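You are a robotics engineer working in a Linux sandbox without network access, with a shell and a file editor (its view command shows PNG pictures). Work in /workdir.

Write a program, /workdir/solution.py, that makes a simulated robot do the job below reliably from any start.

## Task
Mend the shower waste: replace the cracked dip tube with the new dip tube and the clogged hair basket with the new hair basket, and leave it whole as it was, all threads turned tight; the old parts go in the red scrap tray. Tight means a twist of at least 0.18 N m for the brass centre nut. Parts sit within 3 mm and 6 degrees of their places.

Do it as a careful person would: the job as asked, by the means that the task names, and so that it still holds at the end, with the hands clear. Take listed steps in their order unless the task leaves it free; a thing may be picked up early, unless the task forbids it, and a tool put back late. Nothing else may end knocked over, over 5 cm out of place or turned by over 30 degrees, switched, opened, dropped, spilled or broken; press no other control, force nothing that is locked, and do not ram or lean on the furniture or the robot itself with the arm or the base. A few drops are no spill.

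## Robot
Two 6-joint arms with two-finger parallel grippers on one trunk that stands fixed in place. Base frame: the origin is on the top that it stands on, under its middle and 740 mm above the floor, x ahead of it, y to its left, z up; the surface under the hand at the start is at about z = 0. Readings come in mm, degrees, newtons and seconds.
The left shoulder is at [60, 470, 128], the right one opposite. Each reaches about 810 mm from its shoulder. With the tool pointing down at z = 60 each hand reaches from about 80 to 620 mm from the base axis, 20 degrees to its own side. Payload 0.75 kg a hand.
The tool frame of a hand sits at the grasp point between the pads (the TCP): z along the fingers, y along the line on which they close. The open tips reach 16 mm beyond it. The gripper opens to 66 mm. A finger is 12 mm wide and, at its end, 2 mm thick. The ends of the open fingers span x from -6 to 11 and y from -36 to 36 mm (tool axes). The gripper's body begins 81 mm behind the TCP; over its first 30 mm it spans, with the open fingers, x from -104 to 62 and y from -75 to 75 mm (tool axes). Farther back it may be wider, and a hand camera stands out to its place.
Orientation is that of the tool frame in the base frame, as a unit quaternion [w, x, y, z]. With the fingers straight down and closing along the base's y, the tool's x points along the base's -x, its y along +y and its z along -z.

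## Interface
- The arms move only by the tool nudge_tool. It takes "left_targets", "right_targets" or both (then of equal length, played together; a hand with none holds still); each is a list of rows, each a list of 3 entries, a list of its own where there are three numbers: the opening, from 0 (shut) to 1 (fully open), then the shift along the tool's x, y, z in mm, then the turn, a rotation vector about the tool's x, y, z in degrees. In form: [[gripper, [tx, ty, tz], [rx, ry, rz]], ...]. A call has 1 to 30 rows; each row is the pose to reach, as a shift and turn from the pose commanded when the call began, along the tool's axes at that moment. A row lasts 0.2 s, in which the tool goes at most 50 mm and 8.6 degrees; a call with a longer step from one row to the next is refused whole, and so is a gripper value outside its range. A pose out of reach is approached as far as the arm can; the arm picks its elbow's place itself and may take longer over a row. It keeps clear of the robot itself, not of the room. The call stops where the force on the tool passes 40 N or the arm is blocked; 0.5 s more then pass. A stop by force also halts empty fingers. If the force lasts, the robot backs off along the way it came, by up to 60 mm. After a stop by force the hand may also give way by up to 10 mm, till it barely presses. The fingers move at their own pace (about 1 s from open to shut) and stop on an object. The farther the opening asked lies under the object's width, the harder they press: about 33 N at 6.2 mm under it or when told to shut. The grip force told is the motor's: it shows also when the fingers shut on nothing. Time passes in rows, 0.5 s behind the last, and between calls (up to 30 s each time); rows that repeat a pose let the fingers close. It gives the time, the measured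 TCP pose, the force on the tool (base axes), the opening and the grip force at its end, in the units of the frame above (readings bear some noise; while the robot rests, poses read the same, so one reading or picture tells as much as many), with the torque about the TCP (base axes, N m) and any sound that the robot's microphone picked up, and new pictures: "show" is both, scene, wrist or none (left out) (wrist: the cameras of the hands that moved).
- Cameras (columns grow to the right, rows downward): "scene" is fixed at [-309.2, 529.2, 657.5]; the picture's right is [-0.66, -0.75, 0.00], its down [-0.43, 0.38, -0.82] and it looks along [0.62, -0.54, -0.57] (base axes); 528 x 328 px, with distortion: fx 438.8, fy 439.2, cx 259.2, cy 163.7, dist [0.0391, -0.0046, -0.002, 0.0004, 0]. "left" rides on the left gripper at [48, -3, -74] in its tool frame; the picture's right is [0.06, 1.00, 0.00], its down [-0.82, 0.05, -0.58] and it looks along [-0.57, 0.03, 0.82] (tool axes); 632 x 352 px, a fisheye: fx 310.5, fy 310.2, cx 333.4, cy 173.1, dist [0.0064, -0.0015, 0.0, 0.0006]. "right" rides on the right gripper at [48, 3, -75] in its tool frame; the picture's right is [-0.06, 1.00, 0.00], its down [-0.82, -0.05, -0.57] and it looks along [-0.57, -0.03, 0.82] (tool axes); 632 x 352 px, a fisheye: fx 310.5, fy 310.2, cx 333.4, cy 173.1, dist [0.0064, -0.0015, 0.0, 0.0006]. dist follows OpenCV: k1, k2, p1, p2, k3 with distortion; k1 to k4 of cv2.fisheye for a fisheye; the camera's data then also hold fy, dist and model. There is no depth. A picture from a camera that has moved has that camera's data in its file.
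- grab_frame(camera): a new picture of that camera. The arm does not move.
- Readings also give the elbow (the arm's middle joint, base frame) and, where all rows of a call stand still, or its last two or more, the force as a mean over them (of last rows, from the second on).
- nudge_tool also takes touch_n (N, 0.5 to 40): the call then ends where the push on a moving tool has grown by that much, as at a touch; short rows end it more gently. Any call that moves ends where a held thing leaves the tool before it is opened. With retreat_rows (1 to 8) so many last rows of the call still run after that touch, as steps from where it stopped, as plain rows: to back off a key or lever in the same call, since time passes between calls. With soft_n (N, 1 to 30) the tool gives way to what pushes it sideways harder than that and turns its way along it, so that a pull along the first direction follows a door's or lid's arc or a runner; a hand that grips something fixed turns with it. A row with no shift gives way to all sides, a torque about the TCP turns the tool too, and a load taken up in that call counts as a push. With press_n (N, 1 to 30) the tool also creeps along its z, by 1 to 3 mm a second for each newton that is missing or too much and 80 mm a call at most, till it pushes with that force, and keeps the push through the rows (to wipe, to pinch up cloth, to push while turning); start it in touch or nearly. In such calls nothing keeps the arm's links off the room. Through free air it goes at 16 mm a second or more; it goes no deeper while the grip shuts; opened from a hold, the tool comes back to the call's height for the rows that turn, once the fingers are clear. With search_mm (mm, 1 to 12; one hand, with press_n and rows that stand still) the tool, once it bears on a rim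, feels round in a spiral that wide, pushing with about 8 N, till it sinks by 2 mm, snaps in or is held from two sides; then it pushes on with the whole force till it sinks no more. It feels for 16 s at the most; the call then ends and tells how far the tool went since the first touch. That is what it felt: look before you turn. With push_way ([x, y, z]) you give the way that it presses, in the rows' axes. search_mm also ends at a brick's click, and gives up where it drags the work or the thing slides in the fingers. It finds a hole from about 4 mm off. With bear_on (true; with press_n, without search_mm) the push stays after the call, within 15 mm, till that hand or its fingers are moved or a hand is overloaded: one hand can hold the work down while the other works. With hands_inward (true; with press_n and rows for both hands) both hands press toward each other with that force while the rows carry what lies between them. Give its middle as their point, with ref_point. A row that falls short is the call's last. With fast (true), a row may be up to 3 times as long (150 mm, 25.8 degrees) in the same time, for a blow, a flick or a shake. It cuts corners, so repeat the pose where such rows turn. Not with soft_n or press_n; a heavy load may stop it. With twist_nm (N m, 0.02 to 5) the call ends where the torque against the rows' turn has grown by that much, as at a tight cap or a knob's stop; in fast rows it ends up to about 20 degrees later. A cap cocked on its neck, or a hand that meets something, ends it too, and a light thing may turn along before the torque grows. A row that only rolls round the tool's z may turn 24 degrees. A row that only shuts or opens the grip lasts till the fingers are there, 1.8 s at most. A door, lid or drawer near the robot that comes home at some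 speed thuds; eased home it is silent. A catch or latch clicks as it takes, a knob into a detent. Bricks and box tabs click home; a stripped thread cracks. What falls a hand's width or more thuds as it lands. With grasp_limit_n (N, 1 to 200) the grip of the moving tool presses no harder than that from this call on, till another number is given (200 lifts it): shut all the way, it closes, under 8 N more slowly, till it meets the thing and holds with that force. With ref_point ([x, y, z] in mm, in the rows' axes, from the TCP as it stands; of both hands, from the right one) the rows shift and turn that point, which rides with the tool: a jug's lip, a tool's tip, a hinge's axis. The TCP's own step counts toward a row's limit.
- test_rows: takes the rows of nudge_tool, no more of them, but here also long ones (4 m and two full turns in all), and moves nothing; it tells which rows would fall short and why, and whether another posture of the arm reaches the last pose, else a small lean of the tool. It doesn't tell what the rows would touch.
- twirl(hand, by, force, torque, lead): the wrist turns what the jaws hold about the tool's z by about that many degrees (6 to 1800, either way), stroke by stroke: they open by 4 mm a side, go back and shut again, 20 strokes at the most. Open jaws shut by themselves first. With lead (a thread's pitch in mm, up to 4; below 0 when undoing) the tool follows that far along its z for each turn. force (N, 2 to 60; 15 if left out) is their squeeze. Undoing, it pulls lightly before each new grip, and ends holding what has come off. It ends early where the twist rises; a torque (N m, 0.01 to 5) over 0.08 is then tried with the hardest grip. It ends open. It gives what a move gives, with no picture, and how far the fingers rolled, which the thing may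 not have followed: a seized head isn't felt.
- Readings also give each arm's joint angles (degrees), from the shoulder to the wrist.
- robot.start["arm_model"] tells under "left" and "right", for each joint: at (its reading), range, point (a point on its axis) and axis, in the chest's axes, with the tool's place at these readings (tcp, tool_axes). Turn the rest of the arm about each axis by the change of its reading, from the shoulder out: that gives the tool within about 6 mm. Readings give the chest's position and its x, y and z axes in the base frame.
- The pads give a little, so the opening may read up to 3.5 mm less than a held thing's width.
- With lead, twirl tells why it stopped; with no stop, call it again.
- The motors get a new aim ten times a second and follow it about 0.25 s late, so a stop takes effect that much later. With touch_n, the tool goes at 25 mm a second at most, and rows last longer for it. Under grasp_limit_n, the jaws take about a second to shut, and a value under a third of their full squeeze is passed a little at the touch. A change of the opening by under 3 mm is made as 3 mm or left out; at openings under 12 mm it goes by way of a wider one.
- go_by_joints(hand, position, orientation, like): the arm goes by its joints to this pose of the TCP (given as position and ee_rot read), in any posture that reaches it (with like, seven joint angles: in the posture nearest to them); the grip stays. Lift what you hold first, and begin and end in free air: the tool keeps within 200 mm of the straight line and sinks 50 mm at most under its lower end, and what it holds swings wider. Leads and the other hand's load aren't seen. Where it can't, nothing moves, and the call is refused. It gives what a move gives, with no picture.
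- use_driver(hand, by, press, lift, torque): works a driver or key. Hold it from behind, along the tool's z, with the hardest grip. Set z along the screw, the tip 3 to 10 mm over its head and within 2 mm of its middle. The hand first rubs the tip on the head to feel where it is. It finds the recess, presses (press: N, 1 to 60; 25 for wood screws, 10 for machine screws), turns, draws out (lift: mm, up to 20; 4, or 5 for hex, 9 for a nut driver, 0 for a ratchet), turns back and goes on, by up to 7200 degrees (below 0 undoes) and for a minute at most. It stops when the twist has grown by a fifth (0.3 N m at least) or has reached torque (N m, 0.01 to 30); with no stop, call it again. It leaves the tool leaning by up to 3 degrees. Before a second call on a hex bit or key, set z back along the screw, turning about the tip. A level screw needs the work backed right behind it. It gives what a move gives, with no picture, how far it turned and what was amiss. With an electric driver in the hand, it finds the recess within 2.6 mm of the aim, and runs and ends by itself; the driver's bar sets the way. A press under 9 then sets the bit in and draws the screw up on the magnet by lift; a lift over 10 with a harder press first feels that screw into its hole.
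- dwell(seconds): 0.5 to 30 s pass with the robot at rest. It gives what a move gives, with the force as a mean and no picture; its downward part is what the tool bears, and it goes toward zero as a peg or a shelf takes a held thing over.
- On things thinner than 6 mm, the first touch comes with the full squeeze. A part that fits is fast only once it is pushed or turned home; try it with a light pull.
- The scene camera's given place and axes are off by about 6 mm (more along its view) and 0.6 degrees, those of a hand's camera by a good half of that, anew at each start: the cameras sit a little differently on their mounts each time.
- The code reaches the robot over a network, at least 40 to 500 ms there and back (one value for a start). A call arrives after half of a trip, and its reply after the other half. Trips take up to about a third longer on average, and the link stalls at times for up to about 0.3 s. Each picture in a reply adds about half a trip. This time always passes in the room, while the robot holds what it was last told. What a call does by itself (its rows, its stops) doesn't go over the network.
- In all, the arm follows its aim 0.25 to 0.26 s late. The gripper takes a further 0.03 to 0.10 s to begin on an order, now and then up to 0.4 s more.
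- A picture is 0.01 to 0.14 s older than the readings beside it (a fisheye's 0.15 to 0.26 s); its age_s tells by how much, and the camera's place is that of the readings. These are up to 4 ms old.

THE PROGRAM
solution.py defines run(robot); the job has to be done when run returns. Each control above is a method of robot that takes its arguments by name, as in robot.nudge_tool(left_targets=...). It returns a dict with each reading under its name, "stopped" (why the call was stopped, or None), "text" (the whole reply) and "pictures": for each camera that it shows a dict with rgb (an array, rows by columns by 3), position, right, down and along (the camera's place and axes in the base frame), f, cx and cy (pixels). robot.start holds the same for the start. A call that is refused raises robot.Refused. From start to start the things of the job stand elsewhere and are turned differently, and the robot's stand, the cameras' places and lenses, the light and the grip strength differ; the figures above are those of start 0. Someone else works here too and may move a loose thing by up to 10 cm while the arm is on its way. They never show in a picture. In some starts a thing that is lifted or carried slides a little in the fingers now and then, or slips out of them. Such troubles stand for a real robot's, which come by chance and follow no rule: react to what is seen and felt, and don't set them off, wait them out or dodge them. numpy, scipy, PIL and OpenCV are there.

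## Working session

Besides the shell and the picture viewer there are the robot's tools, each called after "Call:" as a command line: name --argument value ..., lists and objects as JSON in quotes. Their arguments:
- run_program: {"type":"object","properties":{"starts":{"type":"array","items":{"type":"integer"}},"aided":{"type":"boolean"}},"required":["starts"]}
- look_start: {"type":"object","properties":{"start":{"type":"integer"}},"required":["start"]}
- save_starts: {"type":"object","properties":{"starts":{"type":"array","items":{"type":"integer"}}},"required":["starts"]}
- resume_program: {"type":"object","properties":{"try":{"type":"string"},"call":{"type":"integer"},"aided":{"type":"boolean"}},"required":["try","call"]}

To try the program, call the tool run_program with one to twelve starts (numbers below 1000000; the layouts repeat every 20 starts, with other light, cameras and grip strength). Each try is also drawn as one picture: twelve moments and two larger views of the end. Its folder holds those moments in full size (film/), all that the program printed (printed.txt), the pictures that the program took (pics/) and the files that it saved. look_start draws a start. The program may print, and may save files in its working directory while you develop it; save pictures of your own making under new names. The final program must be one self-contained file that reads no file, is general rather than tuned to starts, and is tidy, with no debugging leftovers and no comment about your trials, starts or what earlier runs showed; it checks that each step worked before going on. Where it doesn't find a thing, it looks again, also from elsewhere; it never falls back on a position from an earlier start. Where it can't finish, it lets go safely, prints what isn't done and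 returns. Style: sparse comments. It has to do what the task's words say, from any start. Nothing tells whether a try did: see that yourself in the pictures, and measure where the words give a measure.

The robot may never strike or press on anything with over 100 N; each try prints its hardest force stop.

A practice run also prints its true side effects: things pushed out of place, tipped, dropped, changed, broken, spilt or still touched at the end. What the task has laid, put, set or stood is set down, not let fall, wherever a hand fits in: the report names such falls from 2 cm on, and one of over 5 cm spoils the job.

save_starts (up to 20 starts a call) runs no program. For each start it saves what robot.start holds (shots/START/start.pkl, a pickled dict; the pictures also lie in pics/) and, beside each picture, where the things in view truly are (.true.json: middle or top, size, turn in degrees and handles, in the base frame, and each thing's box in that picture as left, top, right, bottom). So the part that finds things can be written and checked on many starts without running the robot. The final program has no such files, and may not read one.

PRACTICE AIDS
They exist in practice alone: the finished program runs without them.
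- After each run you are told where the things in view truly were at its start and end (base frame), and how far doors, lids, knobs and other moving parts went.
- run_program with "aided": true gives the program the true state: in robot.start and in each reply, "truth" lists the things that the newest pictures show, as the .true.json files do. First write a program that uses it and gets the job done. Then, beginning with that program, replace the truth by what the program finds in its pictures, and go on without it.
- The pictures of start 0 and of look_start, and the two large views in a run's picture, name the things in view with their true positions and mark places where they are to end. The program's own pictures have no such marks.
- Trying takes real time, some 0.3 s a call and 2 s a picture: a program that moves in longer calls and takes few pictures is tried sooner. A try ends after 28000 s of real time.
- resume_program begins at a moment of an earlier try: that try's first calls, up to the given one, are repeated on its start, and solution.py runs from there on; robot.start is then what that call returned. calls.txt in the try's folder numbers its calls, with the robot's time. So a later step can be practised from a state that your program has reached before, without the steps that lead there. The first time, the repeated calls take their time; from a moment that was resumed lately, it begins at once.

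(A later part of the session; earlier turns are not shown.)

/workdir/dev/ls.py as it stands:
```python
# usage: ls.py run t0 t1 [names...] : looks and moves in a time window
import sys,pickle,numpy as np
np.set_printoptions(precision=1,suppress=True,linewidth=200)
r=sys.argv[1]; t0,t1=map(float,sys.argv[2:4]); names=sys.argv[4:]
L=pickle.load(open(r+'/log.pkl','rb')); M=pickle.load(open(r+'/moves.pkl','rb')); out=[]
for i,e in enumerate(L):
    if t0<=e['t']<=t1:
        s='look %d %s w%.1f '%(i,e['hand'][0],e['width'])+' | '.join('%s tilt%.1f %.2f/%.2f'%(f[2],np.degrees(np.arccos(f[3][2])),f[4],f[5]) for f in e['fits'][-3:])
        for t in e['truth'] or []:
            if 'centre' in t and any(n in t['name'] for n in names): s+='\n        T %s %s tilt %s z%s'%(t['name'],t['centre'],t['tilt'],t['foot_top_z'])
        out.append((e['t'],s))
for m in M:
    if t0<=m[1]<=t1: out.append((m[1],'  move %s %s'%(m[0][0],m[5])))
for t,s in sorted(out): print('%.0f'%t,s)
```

Call:
run_program --starts '[0,2,3,4,5,8,9,10]' --aided true

```text
start 0: the program ran to its end; ended at 814 s after 417 calls; force stops 1, the hardest at 45 N; side effects: none; picture: runs/037_start0/film.png
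truly, at the start (base frame, mm): shower waste body middle [285.0, -32.0, 45.0], turned -95.0 degrees; new dip tube middle [269.0, 302.0, 28.0], turned -171.0 degrees; new hair basket middle [263.0, 166.0, 19.0], turned -88.0 degrees; chrome waste cover middle [275.0, -31.0, 90.0], turned -95.0 degrees; cracked dip tube middle [275.0, -31.0, 42.0], turned -95.0 degrees; red scrap tray top [252.0, -283.0, 4.0], turned -108.0 degrees; waste spares tray middle [275.0, 235.0, 19.0], turned -90.0 degrees; red scrap tray middle [252.0, -283.0, 14.0], turned -108.0 degrees; shower waste leaflet middle [533.0, -51.0, 133.0], turned -90.0 degrees
truly, at the end (base frame, mm): shower waste body middle [287.0, -31.0, 45.0], turned -97.0 degrees; new dip tube middle [277.0, -30.0, 42.0], turned 157.0 degrees; new hair basket middle [277.0, -30.0, 60.0], turned -101.0 degrees; brass centre nut middle [277.0, -30.0, 82.0], turned -107.0 degrees; chrome waste cover middle [277.0, -30.0, 90.0], turned -95.0 degrees; cracked dip tube middle [299.0, -292.0, 28.0], turned -126.0 degrees; clogged hair basket middle [208.0, -264.0, 19.0], turned -108.0 degrees; red scrap tray top [252.0, -283.0, 4.0], turned -108.0 degrees; red scrap tray middle [252.0, -283.0, 14.0], turned -108.0 degrees; waste spares tray middle [275.0, 235.0, 19.0], turned -90.0 degrees; tap grease tub middle [430.0, -560.0, 20.0], turned -110.0 degrees

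start 2: the program ran to its end; ended at 712 s after 418 calls; force stops 0; side effects: none; picture: runs/037_start2/film.png
truly, at the start (base frame, mm): shower waste body middle [354.0, -116.0, 45.0], turned -70.0 degrees; new dip tube middle [362.0, 187.0, 29.0], turned -21.0 degrees; new hair basket middle [250.0, 154.0, 19.0], turned -1.0 degrees; chrome waste cover middle [344.0, -120.0, 90.0], turned -70.0 degrees; red scrap tray top [288.0, -349.0, 4.0], turned -87.0 degrees; waste spares tray middle [302.0, 144.0, 19.0], turned -88.0 degrees; red scrap tray middle [288.0, -349.0, 14.0], turned -87.0 degrees; shower waste leaflet middle [570.0, -100.0, 133.0], turned -90.0 degrees
truly, at the end (base frame, mm): shower waste body middle [358.0, -112.0, 45.0], turned -69.0 degrees; new dip tube middle [348.0, -116.0, 42.0], turned -41.0 degrees; new hair basket middle [348.0, -116.0, 60.0], turned -12.0 degrees; brass centre nut middle [348.0, -116.0, 82.0], turned -87.0 degrees; chrome waste cover middle [348.0, -116.0, 90.0], turned -73.0 degrees; cracked dip tube middle [335.0, -336.0, 28.0], turned -85.0 degrees; clogged hair basket middle [244.0, -346.0, 19.0], turned -87.0 degrees; red scrap tray top [288.0, -349.0, 4.0], turned -87.0 degrees; red scrap tray middle [288.0, -349.0, 14.0], turned -87.0 degrees; waste spares tray middle [302.0, 144.0, 19.0], turned -88.0 degrees; thread tape reel middle [462.0, 457.0, 23.0], turned -90.0 degrees; thread tape reel middle [460.0, 460.0, 8.0], turned -90.0 degrees

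start 3: the program ran to its end; ended at 804 s after 444 calls; force stops 1, the hardest at 47 N; side effects: none; picture: runs/037_start3/film.png
truly, at the start (base frame, mm): shower waste body middle [335.0, 52.0, 45.0], turned -131.0 degrees; new dip tube middle [387.0, 342.0, 29.0], turned 111.0 degrees; new hair basket middle [250.0, 266.0, 21.0], turned -90.0 degrees; chrome waste cover middle [327.0, 59.0, 90.0], turned -131.0 degrees; red scrap tray top [283.0, -230.0, 4.0], turned -113.0 degrees; waste spares tray middle [320.0, 306.0, 19.0], turned -90.0 degrees; red scrap tray middle [283.0, -230.0, 14.0], turned -113.0 degrees; shower waste leaflet middle [576.0, 117.0, 133.0], turned -91.0 degrees; thread tape reel middle [462.0, 607.0, 23.0], turned -90.0 degrees
truly, at the end (base frame, mm): shower waste body middle [330.0, 59.0, 45.0], turned -130.0 degrees; new dip tube middle [322.0, 65.0, 42.0], turned 78.0 degrees; new hair basket middle [323.0, 65.0, 60.0], turned -101.0 degrees; chrome waste cover middle [322.0, 65.0, 90.0], turned -130.0 degrees; cracked dip tube middle [334.0, -244.0, 28.0], turned -154.0 degrees; clogged hair basket middle [241.0, -204.0, 19.0], turned -139.0 degrees; red scrap tray top [283.0, -230.0, 4.0], turned -113.0 degrees; red scrap tray middle [283.0, -230.0, 14.0], turned -113.0 degrees; waste spares tray middle [320.0, 306.0, 19.0], turned -90.0 degrees; tap grease tub middle [480.0, -510.0, 20.0], turned -110.0 degrees

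start 4: the program ran to its end; ended at 762 s after 441 calls; force stops 1, the hardest at 41 N; side effects: none; picture: runs/037_start4/film.png
truly, at the start (base frame, mm): shower waste body middle [349.0, -59.0, 45.0], turned -76.0 degrees; new dip tube middle [347.0, 194.0, 30.0], turned -93.0 degrees; new hair basket middle [257.0, 219.0, 20.0], turned 9.0 degrees; chrome waste cover middle [339.0, -62.0, 90.0], turned -76.0 degrees; red scrap tray top [275.0, -305.0, 4.0], turned -76.0 degrees; red scrap tray middle [275.0, -305.0, 14.0], turned -76.0 degrees; waste spares tray middle [303.0, 216.0, 19.0], turned -93.0 degrees; shower waste leaflet middle [579.0, -43.0, 133.0], turned -88.0 degrees
truly, at the end (base frame, mm): shower waste body middle [350.0, -59.0, 45.0], turned -76.0 degrees; new dip tube middle [340.0, -62.0, 42.0], turned -111.0 degrees; new hair basket middle [340.0, -62.0, 60.0], turned -3.0 degrees; brass centre nut middle [340.0, -62.0, 82.0], turned -109.0 degrees; chrome waste cover middle [340.0, -62.0, 90.0], turned -75.0 degrees; cracked dip tube middle [316.0, -282.0, 28.0], turned -102.0 degrees; clogged hair basket middle [232.0, -306.0, 19.0], turned -94.0 degrees; red scrap tray top [275.0, -305.0, 4.0], turned -76.0 degrees; red scrap tray middle [275.0, -305.0, 14.0], turned -76.0 degrees; waste spares tray middle [302.0, 216.0, 19.0], turned -93.0 degrees; thread tape reel middle [462.0, 507.0, 23.0], turned -90.0 degrees; thread tape reel middle [460.0, 510.0, 8.0], turned -90.0 degrees
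t314 Again: the clogged basket is stuck.

start 5: the program ran to its end; ended at 716 s after 418 calls; force stops 1, the hardest at 42 N; side effects: none; picture: runs/037_start5/film.png
truly, at the start (base frame, mm): shower waste body middle [158.0, -14.0, 45.0], turned -94.0 degrees; new dip tube middle [266.0, 227.0, 30.0], turned -90.0 degrees; new hair basket middle [151.0, 206.0, 21.0], turned -90.0 degrees; chrome waste cover middle [148.0, -13.0, 90.0], turned -94.0 degrees; red scrap tray top [183.0, -254.0, 4.0], turned -99.0 degrees; shower waste leaflet middle [483.0, 43.0, 133.0], turned -90.0 degrees; waste spares tray middle [221.0, 247.0, 19.0], turned -90.0 degrees; red scrap tray middle [183.0, -254.0, 14.0], turned -99.0 degrees
truly, at the end (base frame, mm): shower waste body middle [158.0, -17.0, 45.0], turned -95.0 degrees; new dip tube middle [147.0, -16.0, 42.0], turned -123.0 degrees; new hair basket middle [147.0, -16.0, 60.0], turned -98.0 degrees; chrome waste cover middle [148.0, -16.0, 90.0], turned -91.0 degrees; cracked dip tube middle [226.0, -245.0, 28.0], turned -121.0 degrees; clogged hair basket middle [135.0, -238.0, 19.0], turned -101.0 degrees; red scrap tray top [183.0, -254.0, 4.0], turned -99.0 degrees; red scrap tray middle [183.0, -254.0, 14.0], turned -99.0 degrees; waste spares tray middle [221.0, 247.0, 19.0], turned -90.0 degrees; tap grease tub middle [380.0, -560.0, 20.0], turned -110.0 degrees

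start 8: the program ran to its end; ended at 681 s after 391 calls; force stops 19, the hardest at 48 N; side effects: none; picture: runs/037_start8/film.png
truly, at the start (base frame, mm): shower waste body middle [295.0, -52.0, 45.0], turned -59.0 degrees; new dip tube middle [256.0, 255.0, 28.0], turned 85.0 degrees; new hair basket middle [267.0, 127.0, 19.0], turned 37.0 degrees; chrome waste cover middle [286.0, -57.0, 90.0], turned -59.0 degrees; cracked dip tube middle [286.0, -57.0, 42.0], turned -59.0 degrees; clogged hair basket middle [286.0, -57.0, 60.0], turned -59.0 degrees; red scrap tray top [278.0, -327.0, 4.0], turned -68.0 degrees; waste spares tray middle [255.0, 191.0, 19.0], turned -82.0 degrees; shower waste leaflet middle [573.0, -72.0, 133.0], turned -88.0 degrees; red scrap tray middle [278.0, -327.0, 14.0], turned -68.0 degrees
truly, at the end (base frame, mm): shower waste body middle [297.0, -52.0, 45.0], turned -59.0 degrees; new dip tube middle [289.0, -57.0, 42.0], turned 66.0 degrees; new hair basket middle [323.0, 52.0, 19.0], turned 36.0 degrees; brass centre nut middle [140.0, -127.0, 7.0], turned -105.0 degrees; chrome waste cover middle [68.0, -200.0, 23.0], turned -60.0 degrees; cracked dip tube middle [325.0, -292.0, 28.0], turned -88.0 degrees; clogged hair basket middle [241.0, -336.0, 19.0], turned -85.0 degrees; red scrap tray top [278.0, -327.0, 4.0], turned -68.0 degrees; red scrap tray middle [278.0, -327.0, 14.0], turned -68.0 degrees; waste spares tray middle [313.0, 117.0, 19.0], turned -83.0 degrees; thread tape reel middle [462.0, 507.0, 23.0], turned -90.0 degrees; thread tape reel middle [460.0, 510.0, 8.0], turned -90.0 degrees
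t496 Again: the new basket could not be gripped.
t534 Again: the new basket could not be gripped.
t570 Again: the new basket could not be gripped.
t604 Again: the new basket could not be gripped.
t641 Again: the new basket could not be gripped.
t675 Again: the new basket could not be gripped.
t675 Stopped, as the new basket could not be gripped. Not done: fit the new basket, tighten the nut, put on the cover.

start 9: the program ran to its end; ended at 722 s after 438 calls; force stops 0; side effects: none; picture: runs/037_start9/film.png
truly, at the start (base frame, mm): shower waste body middle [304.0, -12.0, 45.0], turned -91.0 degrees; new dip tube middle [371.0, 251.0, 28.0], turned 75.0 degrees; new hair basket middle [255.0, 145.0, 21.0], turned -90.0 degrees; chrome waste cover middle [294.0, -12.0, 90.0], turned -91.0 degrees; red scrap tray top [307.0, -261.0, 4.0], turned -75.0 degrees; waste spares tray middle [325.0, 185.0, 19.0], turned -90.0 degrees; shower waste leaflet middle [575.0, -72.0, 133.0], turned -90.0 degrees; red scrap tray middle [307.0, -261.0, 14.0], turned -75.0 degrees; thread tape reel middle [462.0, 507.0, 23.0], turned -90.0 degrees; thread tape reel middle [460.0, 510.0, 8.0], turned -90.0 degrees
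truly, at the end (base frame, mm): shower waste body middle [302.0, -14.0, 45.0], turned -89.0 degrees; new dip tube middle [291.0, -15.0, 42.0], turned 45.0 degrees; new hair basket middle [291.0, -15.0, 60.0], turned -97.0 degrees; brass centre nut middle [292.0, -15.0, 82.0], turned -116.0 degrees; chrome waste cover middle [292.0, -15.0, 90.0], turned -91.0 degrees; cracked dip tube middle [357.0, -237.0, 28.0], turned -115.0 degrees; clogged hair basket middle [265.0, -269.0, 19.0], turned -108.0 degrees; red scrap tray top [307.0, -260.0, 4.0], turned -75.0 degrees; red scrap tray middle [307.0, -260.0, 14.0], turned -75.0 degrees; waste spares tray middle [325.0, 185.0, 19.0], turned -90.0 degrees; thread tape reel middle [462.0, 507.0, 23.0], turned -90.0 degrees; thread tape reel middle [460.0, 510.0, 8.0], turned -90.0 degrees

start 10: the program ran to its end; ended at 710 s after 424 calls; force stops 1, the hardest at 42 N; side effects: none; picture: runs/037_start10/film.png
truly, at the start (base frame, mm): shower waste body middle [222.0, -59.0, 45.0], turned -61.0 degrees; new dip tube middle [357.0, 194.0, 30.0], turned -86.0 degrees; new hair basket middle [255.0, 245.0, 19.0], turned -103.0 degrees; chrome waste cover middle [213.0, -64.0, 90.0], turned -61.0 degrees; red scrap tray top [323.0, -310.0, 4.0], turned -79.0 degrees; waste spares tray middle [311.0, 210.0, 19.0], turned -86.0 degrees; red scrap tray middle [323.0, -310.0, 14.0], turned -79.0 degrees; shower waste leaflet middle [578.0, -60.0, 133.0], turned -89.0 degrees; thread tape reel middle [462.0, 507.0, 23.0], turned -90.0 degrees
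truly, at the end (base frame, mm): shower waste body middle [231.0, -48.0, 45.0], turned -61.0 degrees; new dip tube middle [222.0, -54.0, 42.0], turned -116.0 degrees; new hair basket middle [222.0, -54.0, 60.0], turned -127.0 degrees; brass centre nut middle [222.0, -53.0, 82.0], turned -66.0 degrees; chrome waste cover middle [222.0, -53.0, 90.0], turned -61.0 degrees; cracked dip tube middle [387.0, -288.0, 28.0], turned -102.0 degrees; clogged hair basket middle [284.0, -312.0, 19.0], turned -98.0 degrees; red scrap tray top [323.0, -310.0, 4.0], turned -79.0 degrees; red scrap tray middle [323.0, -310.0, 14.0], turned -79.0 degrees; waste spares tray middle [311.0, 210.0, 19.0], turned -86.0 degrees; thread tape reel middle [462.0, 507.0, 23.0], turned -90.0 degrees; thread tape reel middle [460.0, 510.0, 8.0], turned -90.0 degrees
```

```bash
cd /workdir; for s in 0 2 3 4 5 9 10; do echo "== $s"; grep -v '^\[s\|^[0-9]* t[0-9]\|^     T\|^tray\|^pull' runs/037_start$s/dev.txt | cut -c1-150 | sed 's/ (right hand)//; s/ (left hand)//; s/the commanded pose.*//' | tr '\n' ';' | cut -c1-1900; echo; grep '^     T' runs/037_start$s/dev.txt | tail -5 | grep 'nut\|body' | cut -c1-90; done
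```

```text
== 0
ledge 59.1 75.4;  ! 63 144.5 right heard: pop;spot [  68. -200.    0.] 91.08839;77.2 79.4 81.6 83.8 132 t308 park right;spot [ 132. -120.    0.] 45.07487162174513;sight (array([-0.1,  0.1,  1.3]), 0.74, 0.57);peck [0. 0. 0.] 34.8 [1.0, 0.2, 2.0];press 3 17.2;new tube seated 20.36416534722519;peck [0. 0. 0.] 82.1 [3.4, -8.4, 0.8];press 3 46.3;new basket seated 45.52703790013083;peck [0. 0. 0.] 84.0 [0.8, 0.9, 8.2];press 3 84.1;84.1 83.4 82.6 81.9 81.3 80.5 79.8 79.3 78.6 77.8 77.0 76.3 75.5   ! 359 724.2 right stopped in row 14: the torque grew by the amount ask;twists [ 0  9 16 23 29 31 36 39];sight (array([-1.6,  0. , -0.4]), 0.73, 0.22);peck [0. 0. 0.] 68.9 [-0.3, 0.5, 4.5];push 4 68.5 [1.3, 2.3, 9.1];push 9 68.1 [-0.1, 0.7, 14.4];  ! 406 795.4 right heard: snap;push 14 67.1 [2.9, 5.8, 21.3];push 19 67.1 [0.3, 0.5, 22.2];push 24 67.1 [3.2, 2.6, 30.6];push 29 67.0 [1.7, 2.3, 36.4];  ! 410 801.1 right stops so far: 1, the hardest at 45 N | stopped in row 3: the force on the tool passed its limit at 45 N (the readings;  ! 411 802.1 right stops so far: 1, the hardest at 45 N;push 34 66.8 [2.3, 4.0, 3.2];  ! 412 803.4 right stops so far: 1, the hardest at 45 N;  ! 413 804.6 right stops so far: 1, the hardest at 45 N;  ! 414 806.2 right stops so far: 1, the hardest at 45 N;  ! 415 807.6 right stops so far: 1, the hardest at 45 N;  ! 416 808.6 right stops so far: 1, the hardest at 45 N;cover seated 67.1148309725158;  ! 417 813.5 right stops so far: 1, the hardest at 45 N;

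     T shower waste body [287.0, -31.0, 45.0] yaw -97.0 tilt 0 [0.0, 89.0]
     T brass centre nut [277.0, -30.0, 82.0] yaw -107.0 tilt 0 [75.0, 89.0]
== 2
ledge 58.8 75.3;  ! 63 128.1 right heard: pop;spot [  68. -200.    0.] 119.063576;77.5 79.7 81.7 83.9 128 t271 park right;spot [ 152. -140.    0.] 45.488928243396074;sight (array([-3.5, -0.6,  0.6]), 0.67, 0.28);peck [0. 0. 0.] 31.1 [-1.1, 2.5, 0.7];press 3 18.0;new tube seated 18.838609645326805;peck [0. 0. 0.] 80.8 [4.1, -7.9, -0.1];press 3 45.4;new basket seated 45.28733628896636;peck [0. 0. 0.] 83.7 [0.4, -0.8, 11.4];press 3 83.7;84.1 83.5 82.7 81.9 81.3 80.6 79.9 79.1 78.5 77.8 77.0 76.4 75.7   ! 364 642.9 right stopped in row 15: the torque grew by the amount ask;twists [ 0 14 -2  8 18 23 26 29 34 39];sight (array([-1.1, -0.2,  0.4]), 0.7, 0.45);peck [0. 0. 0.] 68.6 [0.5, 1.2, 5.8];push 4 68.0 [2.3, 1.2, 10.3];push 9 67.8 [-0.1, -0.1, 14.1];  ! 408 697.0 right heard: snap;push 14 66.7 [4.0, 3.4, 21.2];push 19 66.6 [1.0, -0.9, 25.1];push 24 66.0 [1.3, -1.5, 27.2];push 29 65.6 [3.0, 1.7, 30.9];push 34 62.2 [4.2, 2.9, 32.0];cover seated 67.11761085128778;

     T shower waste body [358.0, -112.0, 45.0] yaw -69.0 tilt 0 [0.0, 89.0]
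     T brass centre nut [348.0, -116.0, 82.0] yaw -87.0 tilt 0 [75.0, 89.0]
== 3
ledge 59.0 75.1;  ! 64 139.7 left heard: pop;spot [ 68. 200.   0.] 108.0;77.5 79.5 81.6 83.8 132 t292 park left;spot [152. 140.   0.] 45.099071964335934;sight (array([-1.6, -0.3, -2.7]), 0.7, 0.36);peck [0. 0. 0.] 38.1 [1.1, -3.2, 5.9];peck [0. 0. 0.] 33.6 [0.9, -1.5, 1.9];press 3 17.0;new tube seated 21.183859698186293;peck [0. 0. 0.] 81.8 [2.7, -4.3, 0.7];press 3 45.4;new basket seated 45.58973613750572;peck [0. 0. 0.] 84.3 [0.4, -1.3, 12.2];press 3 84.2;83.8 83.1 82.4 81.8 81.0 80.3 79.5 78.8 78.1 77.5 76.8 75.9 75.2   ! 384 719.7 left stopped in row 15: the torque grew by the amount asked;twists [ 0 11  3  6 15 14 22 26 32 34 39];sight (array([-1.5, -0.4, -2.8]), 0.74, 0.24);peck [0. 0. 0.] 69.5 [0.7, -1.7, 5.6];push 4 68.2 [-1.7, 3.1, 10.6];  ! 432 786.0 left heard: snap;push 9 67.3 [0.4, 0.7, 14.6];push 14 67.3 [0.2, -2.1, 20.9];push 19 67.2 [1.0, -2.1, 26.4];push 24 67.2 [2.8, -4.5, 35.5];push 29 67.2 [3.0, -4.1, 37.8];  ! 437 792.5 left stops so far: 1, the hardest at 47 N | stopped in row 3: the force on the tool passed its limit at 47 N (the readings a;  ! 438 793.4 left stops so far: 1, the hardest at 47 N;push 34 67.2 [-0.5, 0.1, -1.3];  ! 439 794.5 left stops so far: 1, the hardest at 47 N;  ! 440 795.7 left stops so far: 1, the hardest at 47 N;  ! 441 797.2 left stops so far: 1, the hardest at 47 N;  ! 442 798.5 left stops so far: 1, the hardest at 47 N;  ! 443 799.4 left stops so far: 1, the hardest at 47 N;cover seated 66.97912903086329;  ! 444 803.8 left stops so far: 1, the hardest at 47 N;

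     T shower waste body [330.0, 59.0, 45.0] yaw -130.0 tilt 0 [0.0, 89.0]
== 4
ledge 58.7 75.3;  ! 63 133.0 right heard: pop;spot [  68. -200.    0.] 81.500786;77.4 79.4 81.6 83.7 129 t278 park right;spot [ 120. -112.    0.] 45.03040307953138;Again: the clogged basket is stuck.;sight (array([-0.9, -0.2,  1.3]), 0.56, 0.44);peck [0. 0. 0.] 37.8 [0.6, -0.4, 4.0];peck [0. 0. 0.] 32.2 [1.4, -2.5, 0.0];press 3 17.3;new tube seated 19.228225709870618;peck [0. 0. 0.] 80.3 [0.8, -1.7, 2.1];press 3 45.6;new basket seated 45.51091117871615;peck [0. 0. 0.] 84.0 [2.0, 1.2, 8.6];press 3 84.0;84.1 83.4 82.6 82.1 81.3 80.5 79.9 79.2 78.4 77.6 77.2 76.3 75.9   ! 381 685.2 right stopped in row 14: the torque grew by the amount ask;twists [ 0 10 22 22 26 30 36 32 32 38  3  6 16 18 24];sight (array([-0.2,  0. ,  0.9]), 0.71, 0.45);peck [0. 0. 0.] 69.0 [0.8, 1.8, 3.9];push 4 68.1 [2.4, 1.9, 13.9];  ! 429 745.0 right heard: snap;push 9 67.0 [0.9, -0.6, 18.0];push 14 66.9 [1.0, 3.0, 22.7];push 19 66.8 [2.2, 2.0, 24.8];push 24 66.6 [5.7, 6.5, 31.9];push 29 66.5 [2.0, -0.5, 34.6];  ! 434 751.3 right stops so far: 1, the hardest at 41 N | stopped in row 3: the force on the tool passed its limit at 41 N (the readings;  ! 435 752.1 right stops so far: 1, the hardest at 41 N;push 34 66.7 [-2.1, -2.7, -2.2];  ! 436 753.1 right stops so far: 1, the hardest at 41 N;  ! 437 754.2 right stops so far: 1, the hardest at 41 N;  ! 438 755.6 right stops so far: 1, the hardest at 41 N;  ! 439 756.8 right stops so far: 1, the hardest at 41 N;  ! 440 757.6 right stops so far: 1, the hardest at 41 N;cover seated 67.00778808679641;  ! 441 762.1 right stops so far: 1, the hardest at 41 N;

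     T shower waste body [350.0, -59.0, 45.0] yaw -76.0 tilt 0 [0.0, 89.0]
     T brass centre nut [340.0, -62.0, 82.0] yaw -109.0 tilt 0 [75.0, 89.0]
== 5
ledge 58.4 75.3;  ! 61 128.2 right heard: pop;spot [  16. -152.    0.] 66.36279;77.3 79.3 81.5 83.6 127 t269 park right;spot [  -8. -252.    0.] 43.200287889789465;sight (array([-0.2, -0.4,  0.4]), 0.71, 0.48);peck [0. 0. 0.] 32.8 [-0.2, 0.9, 1.0];press 3 17.6;new tube seated 20.77554650167102;peck [0. 0. 0.] 77.8 [0.4, 3.6, -0.1];press 3 45.7;new basket seated 45.828127206803;peck [0. 0. 0.] 84.0 [1.1, -2.1, 8.2];press 3 83.9;84.2 83.5 82.8 82.2 81.2 80.6 79.7 79.1 78.4 77.6 76.9 76.2 75.6   ! 356 638.0 right stopped in row 15: the torque grew by the amount ask;twists [ 0 14 18 14  8  2 12 18 26 28 36 34];sight (array([-0.6, -0.3,  1.5]), 0.75, 0.47);peck [0. 0. 0.] 68.4 [-0.2, 0.4, 4.8];push 4 68.2 [1.1, 1.8, 14.7];  ! 406 698.4 right heard: snap;push 9 67.2 [1.2, 0.9, 16.9];push 14 67.2 [0.2, 1.9, 21.0];push 19 67.2 [1.4, 5.1, 28.4];push 24 66.6 [2.0, 6.5, 31.5];push 29 66.4 [2.1, 6.9, 32.1];  ! 411 705.0 right stops so far: 1, the hardest at 42 N | stopped in row 3: the force on the tool passed its limit at 42 N (the readings;  ! 412 705.8 right stops so far: 1, the hardest at 42 N;push 34 65.0 [-0.2, 1.3, 0.7];  ! 413 706.8 right stops so far: 1, the hardest at 42 N;  ! 414 707.8 right stops so far: 1, the hardest at 42 N;  ! 415 709.2 right stops so far: 1, the hardest at 42 N;  ! 416 710.5 right stops so far: 1, the hardest at 42 N;  ! 417 711.3 right stops so far: 1, the hardest at 42 N;cover seated 66.70465012284812;  ! 418 715.7 right stops so far: 1, the hardest at 42 N;

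     T shower waste body [158.0, -17.0, 45.0] yaw -95.0 tilt 0 [0.0, 89.0]
== 9
ledge 58.3 75.3;  ! 63 127.0 right heard: pop;spot [  68. -200.    0.] 104.0;77.2 79.4 81.4 83.5 135 t274 park right;spot [ 148. -136.    0.] 44.93645381533801;sight (array([-0.5,  0.6,  1.9]), 0.72, 0.6);peck [0. 0. 0.] 34.6 [-1.0, -1.0, 1.5];press 3 17.7;new tube seated 19.855738434010792;peck [0. 0. 0.] 79.6 [0.0, -1.3, 1.9];press 3 46.2;new basket seated 45.071999654842124;peck [0. 0. 0.] 83.9 [-1.3, -2.1, 7.0];press 3 83.8;83.8 83.2 82.5 81.8 81.1 80.4 79.9 79.1 78.5 77.7 76.9 76.1 75.3   ! 375 644.3 right stopped in row 15: the torque grew by the amount ask;twists [ 0 17 14 11  4 18 22 24 30 35 36];sight (array([-1. , -0. ,  1.1]), 0.69, 0.38);peck [0. 0. 0.] 68.5 [2.1, 2.6, 5.0];push 4 68.3 [1.9, 2.2, 13.2];push 9 68.1 [1.8, 4.1, 18.4];  ! 428 706.9 right heard: snap;push 14 67.2 [0.7, 2.1, 15.4];push 19 67.1 [4.7, 7.5, 28.0];push 24 67.0 [3.9, 5.5, 31.2];push 29 66.8 [1.6, 0.5, 29.4];push 34 66.0 [4.7, 5.3, 39.7];cover seated 67.01947715136167;

     T shower waste body [302.0, -14.0, 45.0] yaw -89.0 tilt 0 [0.0, 89.0]
     T brass centre nut [292.0, -15.0, 82.0] yaw -116.0 tilt 0 [75.0, 89.0]
== 10
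ledge 58.5 75.4;  ! 62 127.8 right heard: pop;spot [  68. -200.    0.] 112.0;77.5 79.7 81.6 83.8 130 t269 park right;spot [ 164. -164.    0.] 45.060485633330984;sight (array([-1.4,  0.8,  0.7]), 0.75, 0.57);peck [0. 0. 0.] 33.2 [-0.1, -0.6, 1.6];press 3 17.4;new tube seated 20.049392668066737;peck [0. 0. 0.] 79.5 [3.2, -10.8, 0.6];press 3 45.5;new basket seated 45.41133464086557;peck [0. 0. 0.] 84.0 [-1.2, -0.9, 12.1];press 3 83.9;83.9 83.1 82.4 81.9 81.1 80.3 79.6 79.0 78.2 77.6 77.0 76.0 75.4   ! 366 640.9 right stopped in row 11: the torque grew by the amount ask;twists [ 0 14 20 25 26 30 25 18 12 12  4 16 26 31 36];sight (array([-1.1, -0.5,  1.9]), 0.76, 0.31);peck [0. 0. 0.] 69.0 [-0.8, 0.5, 2.9];push 4 68.0 [-0.1, 0.2, 13.0];push 9 67.9 [1.3, 1.1, 16.8];  ! 413 694.8 right heard: snap;push 14 66.9 [2.2, 1.5, 21.7];push 19 66.8 [-1.1, -3.9, 23.2];push 24 66.8 [-0.5, -1.2, 31.1];push 29 66.7 [-0.2, -0.5, 36.2];  ! 417 699.6 right stops so far: 1, the hardest at 42 N | stopped in row 3: the force on the tool passed its limit at 42 N (the readings;  ! 418 700.4 right stops so far: 1, the hardest at 42 N;push 34 67.0 [-0.6, -1.0, 0.4];  ! 419 701.4 right stops so far: 1, the hardest at 42 N;  ! 420 702.4 right stops so far: 1, the hardest at 42 N;  ! 421 703.8 right stops so far: 1, the hardest at 42 N;  ! 422 705.0 right stops so far: 1, the hardest at 42 N;  ! 423 705.8 right stops so far: 1, the hardest at 42 N;cover seated 66.03752234036578;  ! 424 709.9 right stops so far: 1, the hardest at 42 N;

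     T shower waste body [231.0, -48.0, 45.0] yaw -61.0 tilt 0 [0.0, 89.0]
     T brass centre nut [222.0, -53.0, 82.0] yaw -66.0 tilt 0 [75.0, 89.0]
```

```bash
cd /workdir; grep -v '^\[s' runs/037_start8/dev.txt | cut -c1-170 | sed -n '/fit_spare new basket/,$p' | head -20; python3 dev/ls.py runs/037_start8 455 500 'new hair' spares
```

```text
227 t457 fit_spare new basket
230 t463 take left new basket
  ! 234 469.1 left stops so far: 1, the hardest at 44 N | stopped in row 3 (left hand): the force on the tool passed its limit at 44 N (the readings are from after the st
  ! 235 470.4 left stops so far: 1, the hardest at 44 N
  ! 236 471.7 left stops so far: 1, the hardest at 44 N
  ! 237 472.6 left stops so far: 1, the hardest at 44 N
  ! 238 474.2 left stops so far: 1, the hardest at 44 N
  ! 239 475.5 left stops so far: 1, the hardest at 44 N
  ! 240 477.3 left stops so far: 2, the hardest at 44 N | stopped in row 3 (left hand): the force on the tool passed its limit at 40 N (the readings are from after the st
  ! 241 478.6 left stops so far: 2, the hardest at 44 N
  ! 242 479.9 left stops so far: 2, the hardest at 44 N
  ! 243 481.2 left stops so far: 3, the hardest at 44 N | stopped in row 3 (left hand): the force on the tool passed its limit at 40 N (the readings are from after the st
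  ! 244 482.1 left stops so far: 3, the hardest at 44 N
  ! 245 483.6 left stops so far: 3, the hardest at 44 N
  ! 246 485.1 left stops so far: 3, the hardest at 44 N
  ! 247 486.4 left stops so far: 3, the hardest at 44 N
  ! 248 488.1 left stops so far: 4, the hardest at 44 N | stopped in row 3 (left hand): the force on the tool passed its limit at 42 N (the readings are from after the st
  ! 249 489.4 left stops so far: 4, the hardest at 44 N
  ! 250 490.8 left stops so far: 4, the hardest at 44 N
  ! 251 491.7 left stops so far: 4, the hardest at 44 N
456   move l [280.  -42.  134.2]
457 look 52 l w65.7 [287.6 -57.7  -0.6] tilt0.0 0.86/0.59 | [287.  -54.9  20.2] tilt1.8 0.70/1.00
        T new hair basket [267.0, 127.0, 19.0] tilt 0 z[4.0, 34.0]
        T waste spares tray [255.0, 191.0, 19.0] tilt 0 z[0.0, 38.0]
460   move l [260.3 137.  143. ]
462   move l [257.9 136.1  82.4]
463 look 53 l w65.7 [267.7 125.8   4.8] tilt0.8 0.84/1.00
        T new hair basket [267.0, 127.0, 19.0] tilt 0 z[4.0, 34.0]
        T waste spares tray [255.0, 191.0, 19.0] tilt 0 z[0.0, 38.0]
465   move l [268.9 125.4  69. ]
466   move l [268.4 124.5  58.6]
468   move l [271.4 121.   57.1]
469   move l [271.8 120.2  57.2]
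470   move l [271.7 120.7  57.1]
472   move l [271.7 120.8  57. ]
473 look 54 l w65.4 [272.4 120.3   4.7] tilt0.5 0.79/1.00
        T new hair basket [271.0, 122.0, 19.0] tilt 0 z[4.0, 34.0]
        T waste spares tray [259.0, 186.0, 19.0] tilt 0 z[0.0, 38.0]
474   move l [272.2 119.6  56.9]
476   move l [272.1 120.   57.2]
477   move l [273.7 118.1  57.3]
479   move l [275.3 116.5  57.1]
480   move l [275.4 116.5  57. ]
481   move l [275.7 115.5  57.3]
482 look 55 l w65.7 [275.9 115.6   4.7] tilt0.5 0.80/1.00
        T new hair basket [275.0, 118.0, 19.0] tilt 0 z[4.0, 34.0]
        T waste spares tray [263.0, 182.0, 19.0] tilt 0 z[0.0, 38.0]
484   move l [276.2 115.8  67.3]
485   move l [277.2 116.1  57.6]
486   move l [279.8 111.9  57.2]
488   move l [280.7 109.8  57.3]
489   move l [280.6 110.1  57. ]
491   move l [280.6 110.3  56.9]
492 look 56 l w65.7 [279.9 109.    4.6] tilt0.5 0.79/1.00
        T new hair basket [279.0, 111.0, 19.0] tilt 0 z[4.0, 34.0]
        T waste spares tray [267.0, 175.0, 19.0] tilt 0 z[0.0, 38.0]
493   move l [280.5 110.1  57. ]
496   move l [277.1 116.6  70.7]
497   move l [272.2 123.2  76.5]
498 look 57 l w65.7 [274.9 114.3   4.7] tilt0.6 0.83/1.00
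        T new hair basket [274.0, 116.0, 19.0] tilt 0 z[4.0, 34.0]
        T waste spares tray [262.0, 180.0, 19.0] tilt 0 z[0.0, 38.0]
```

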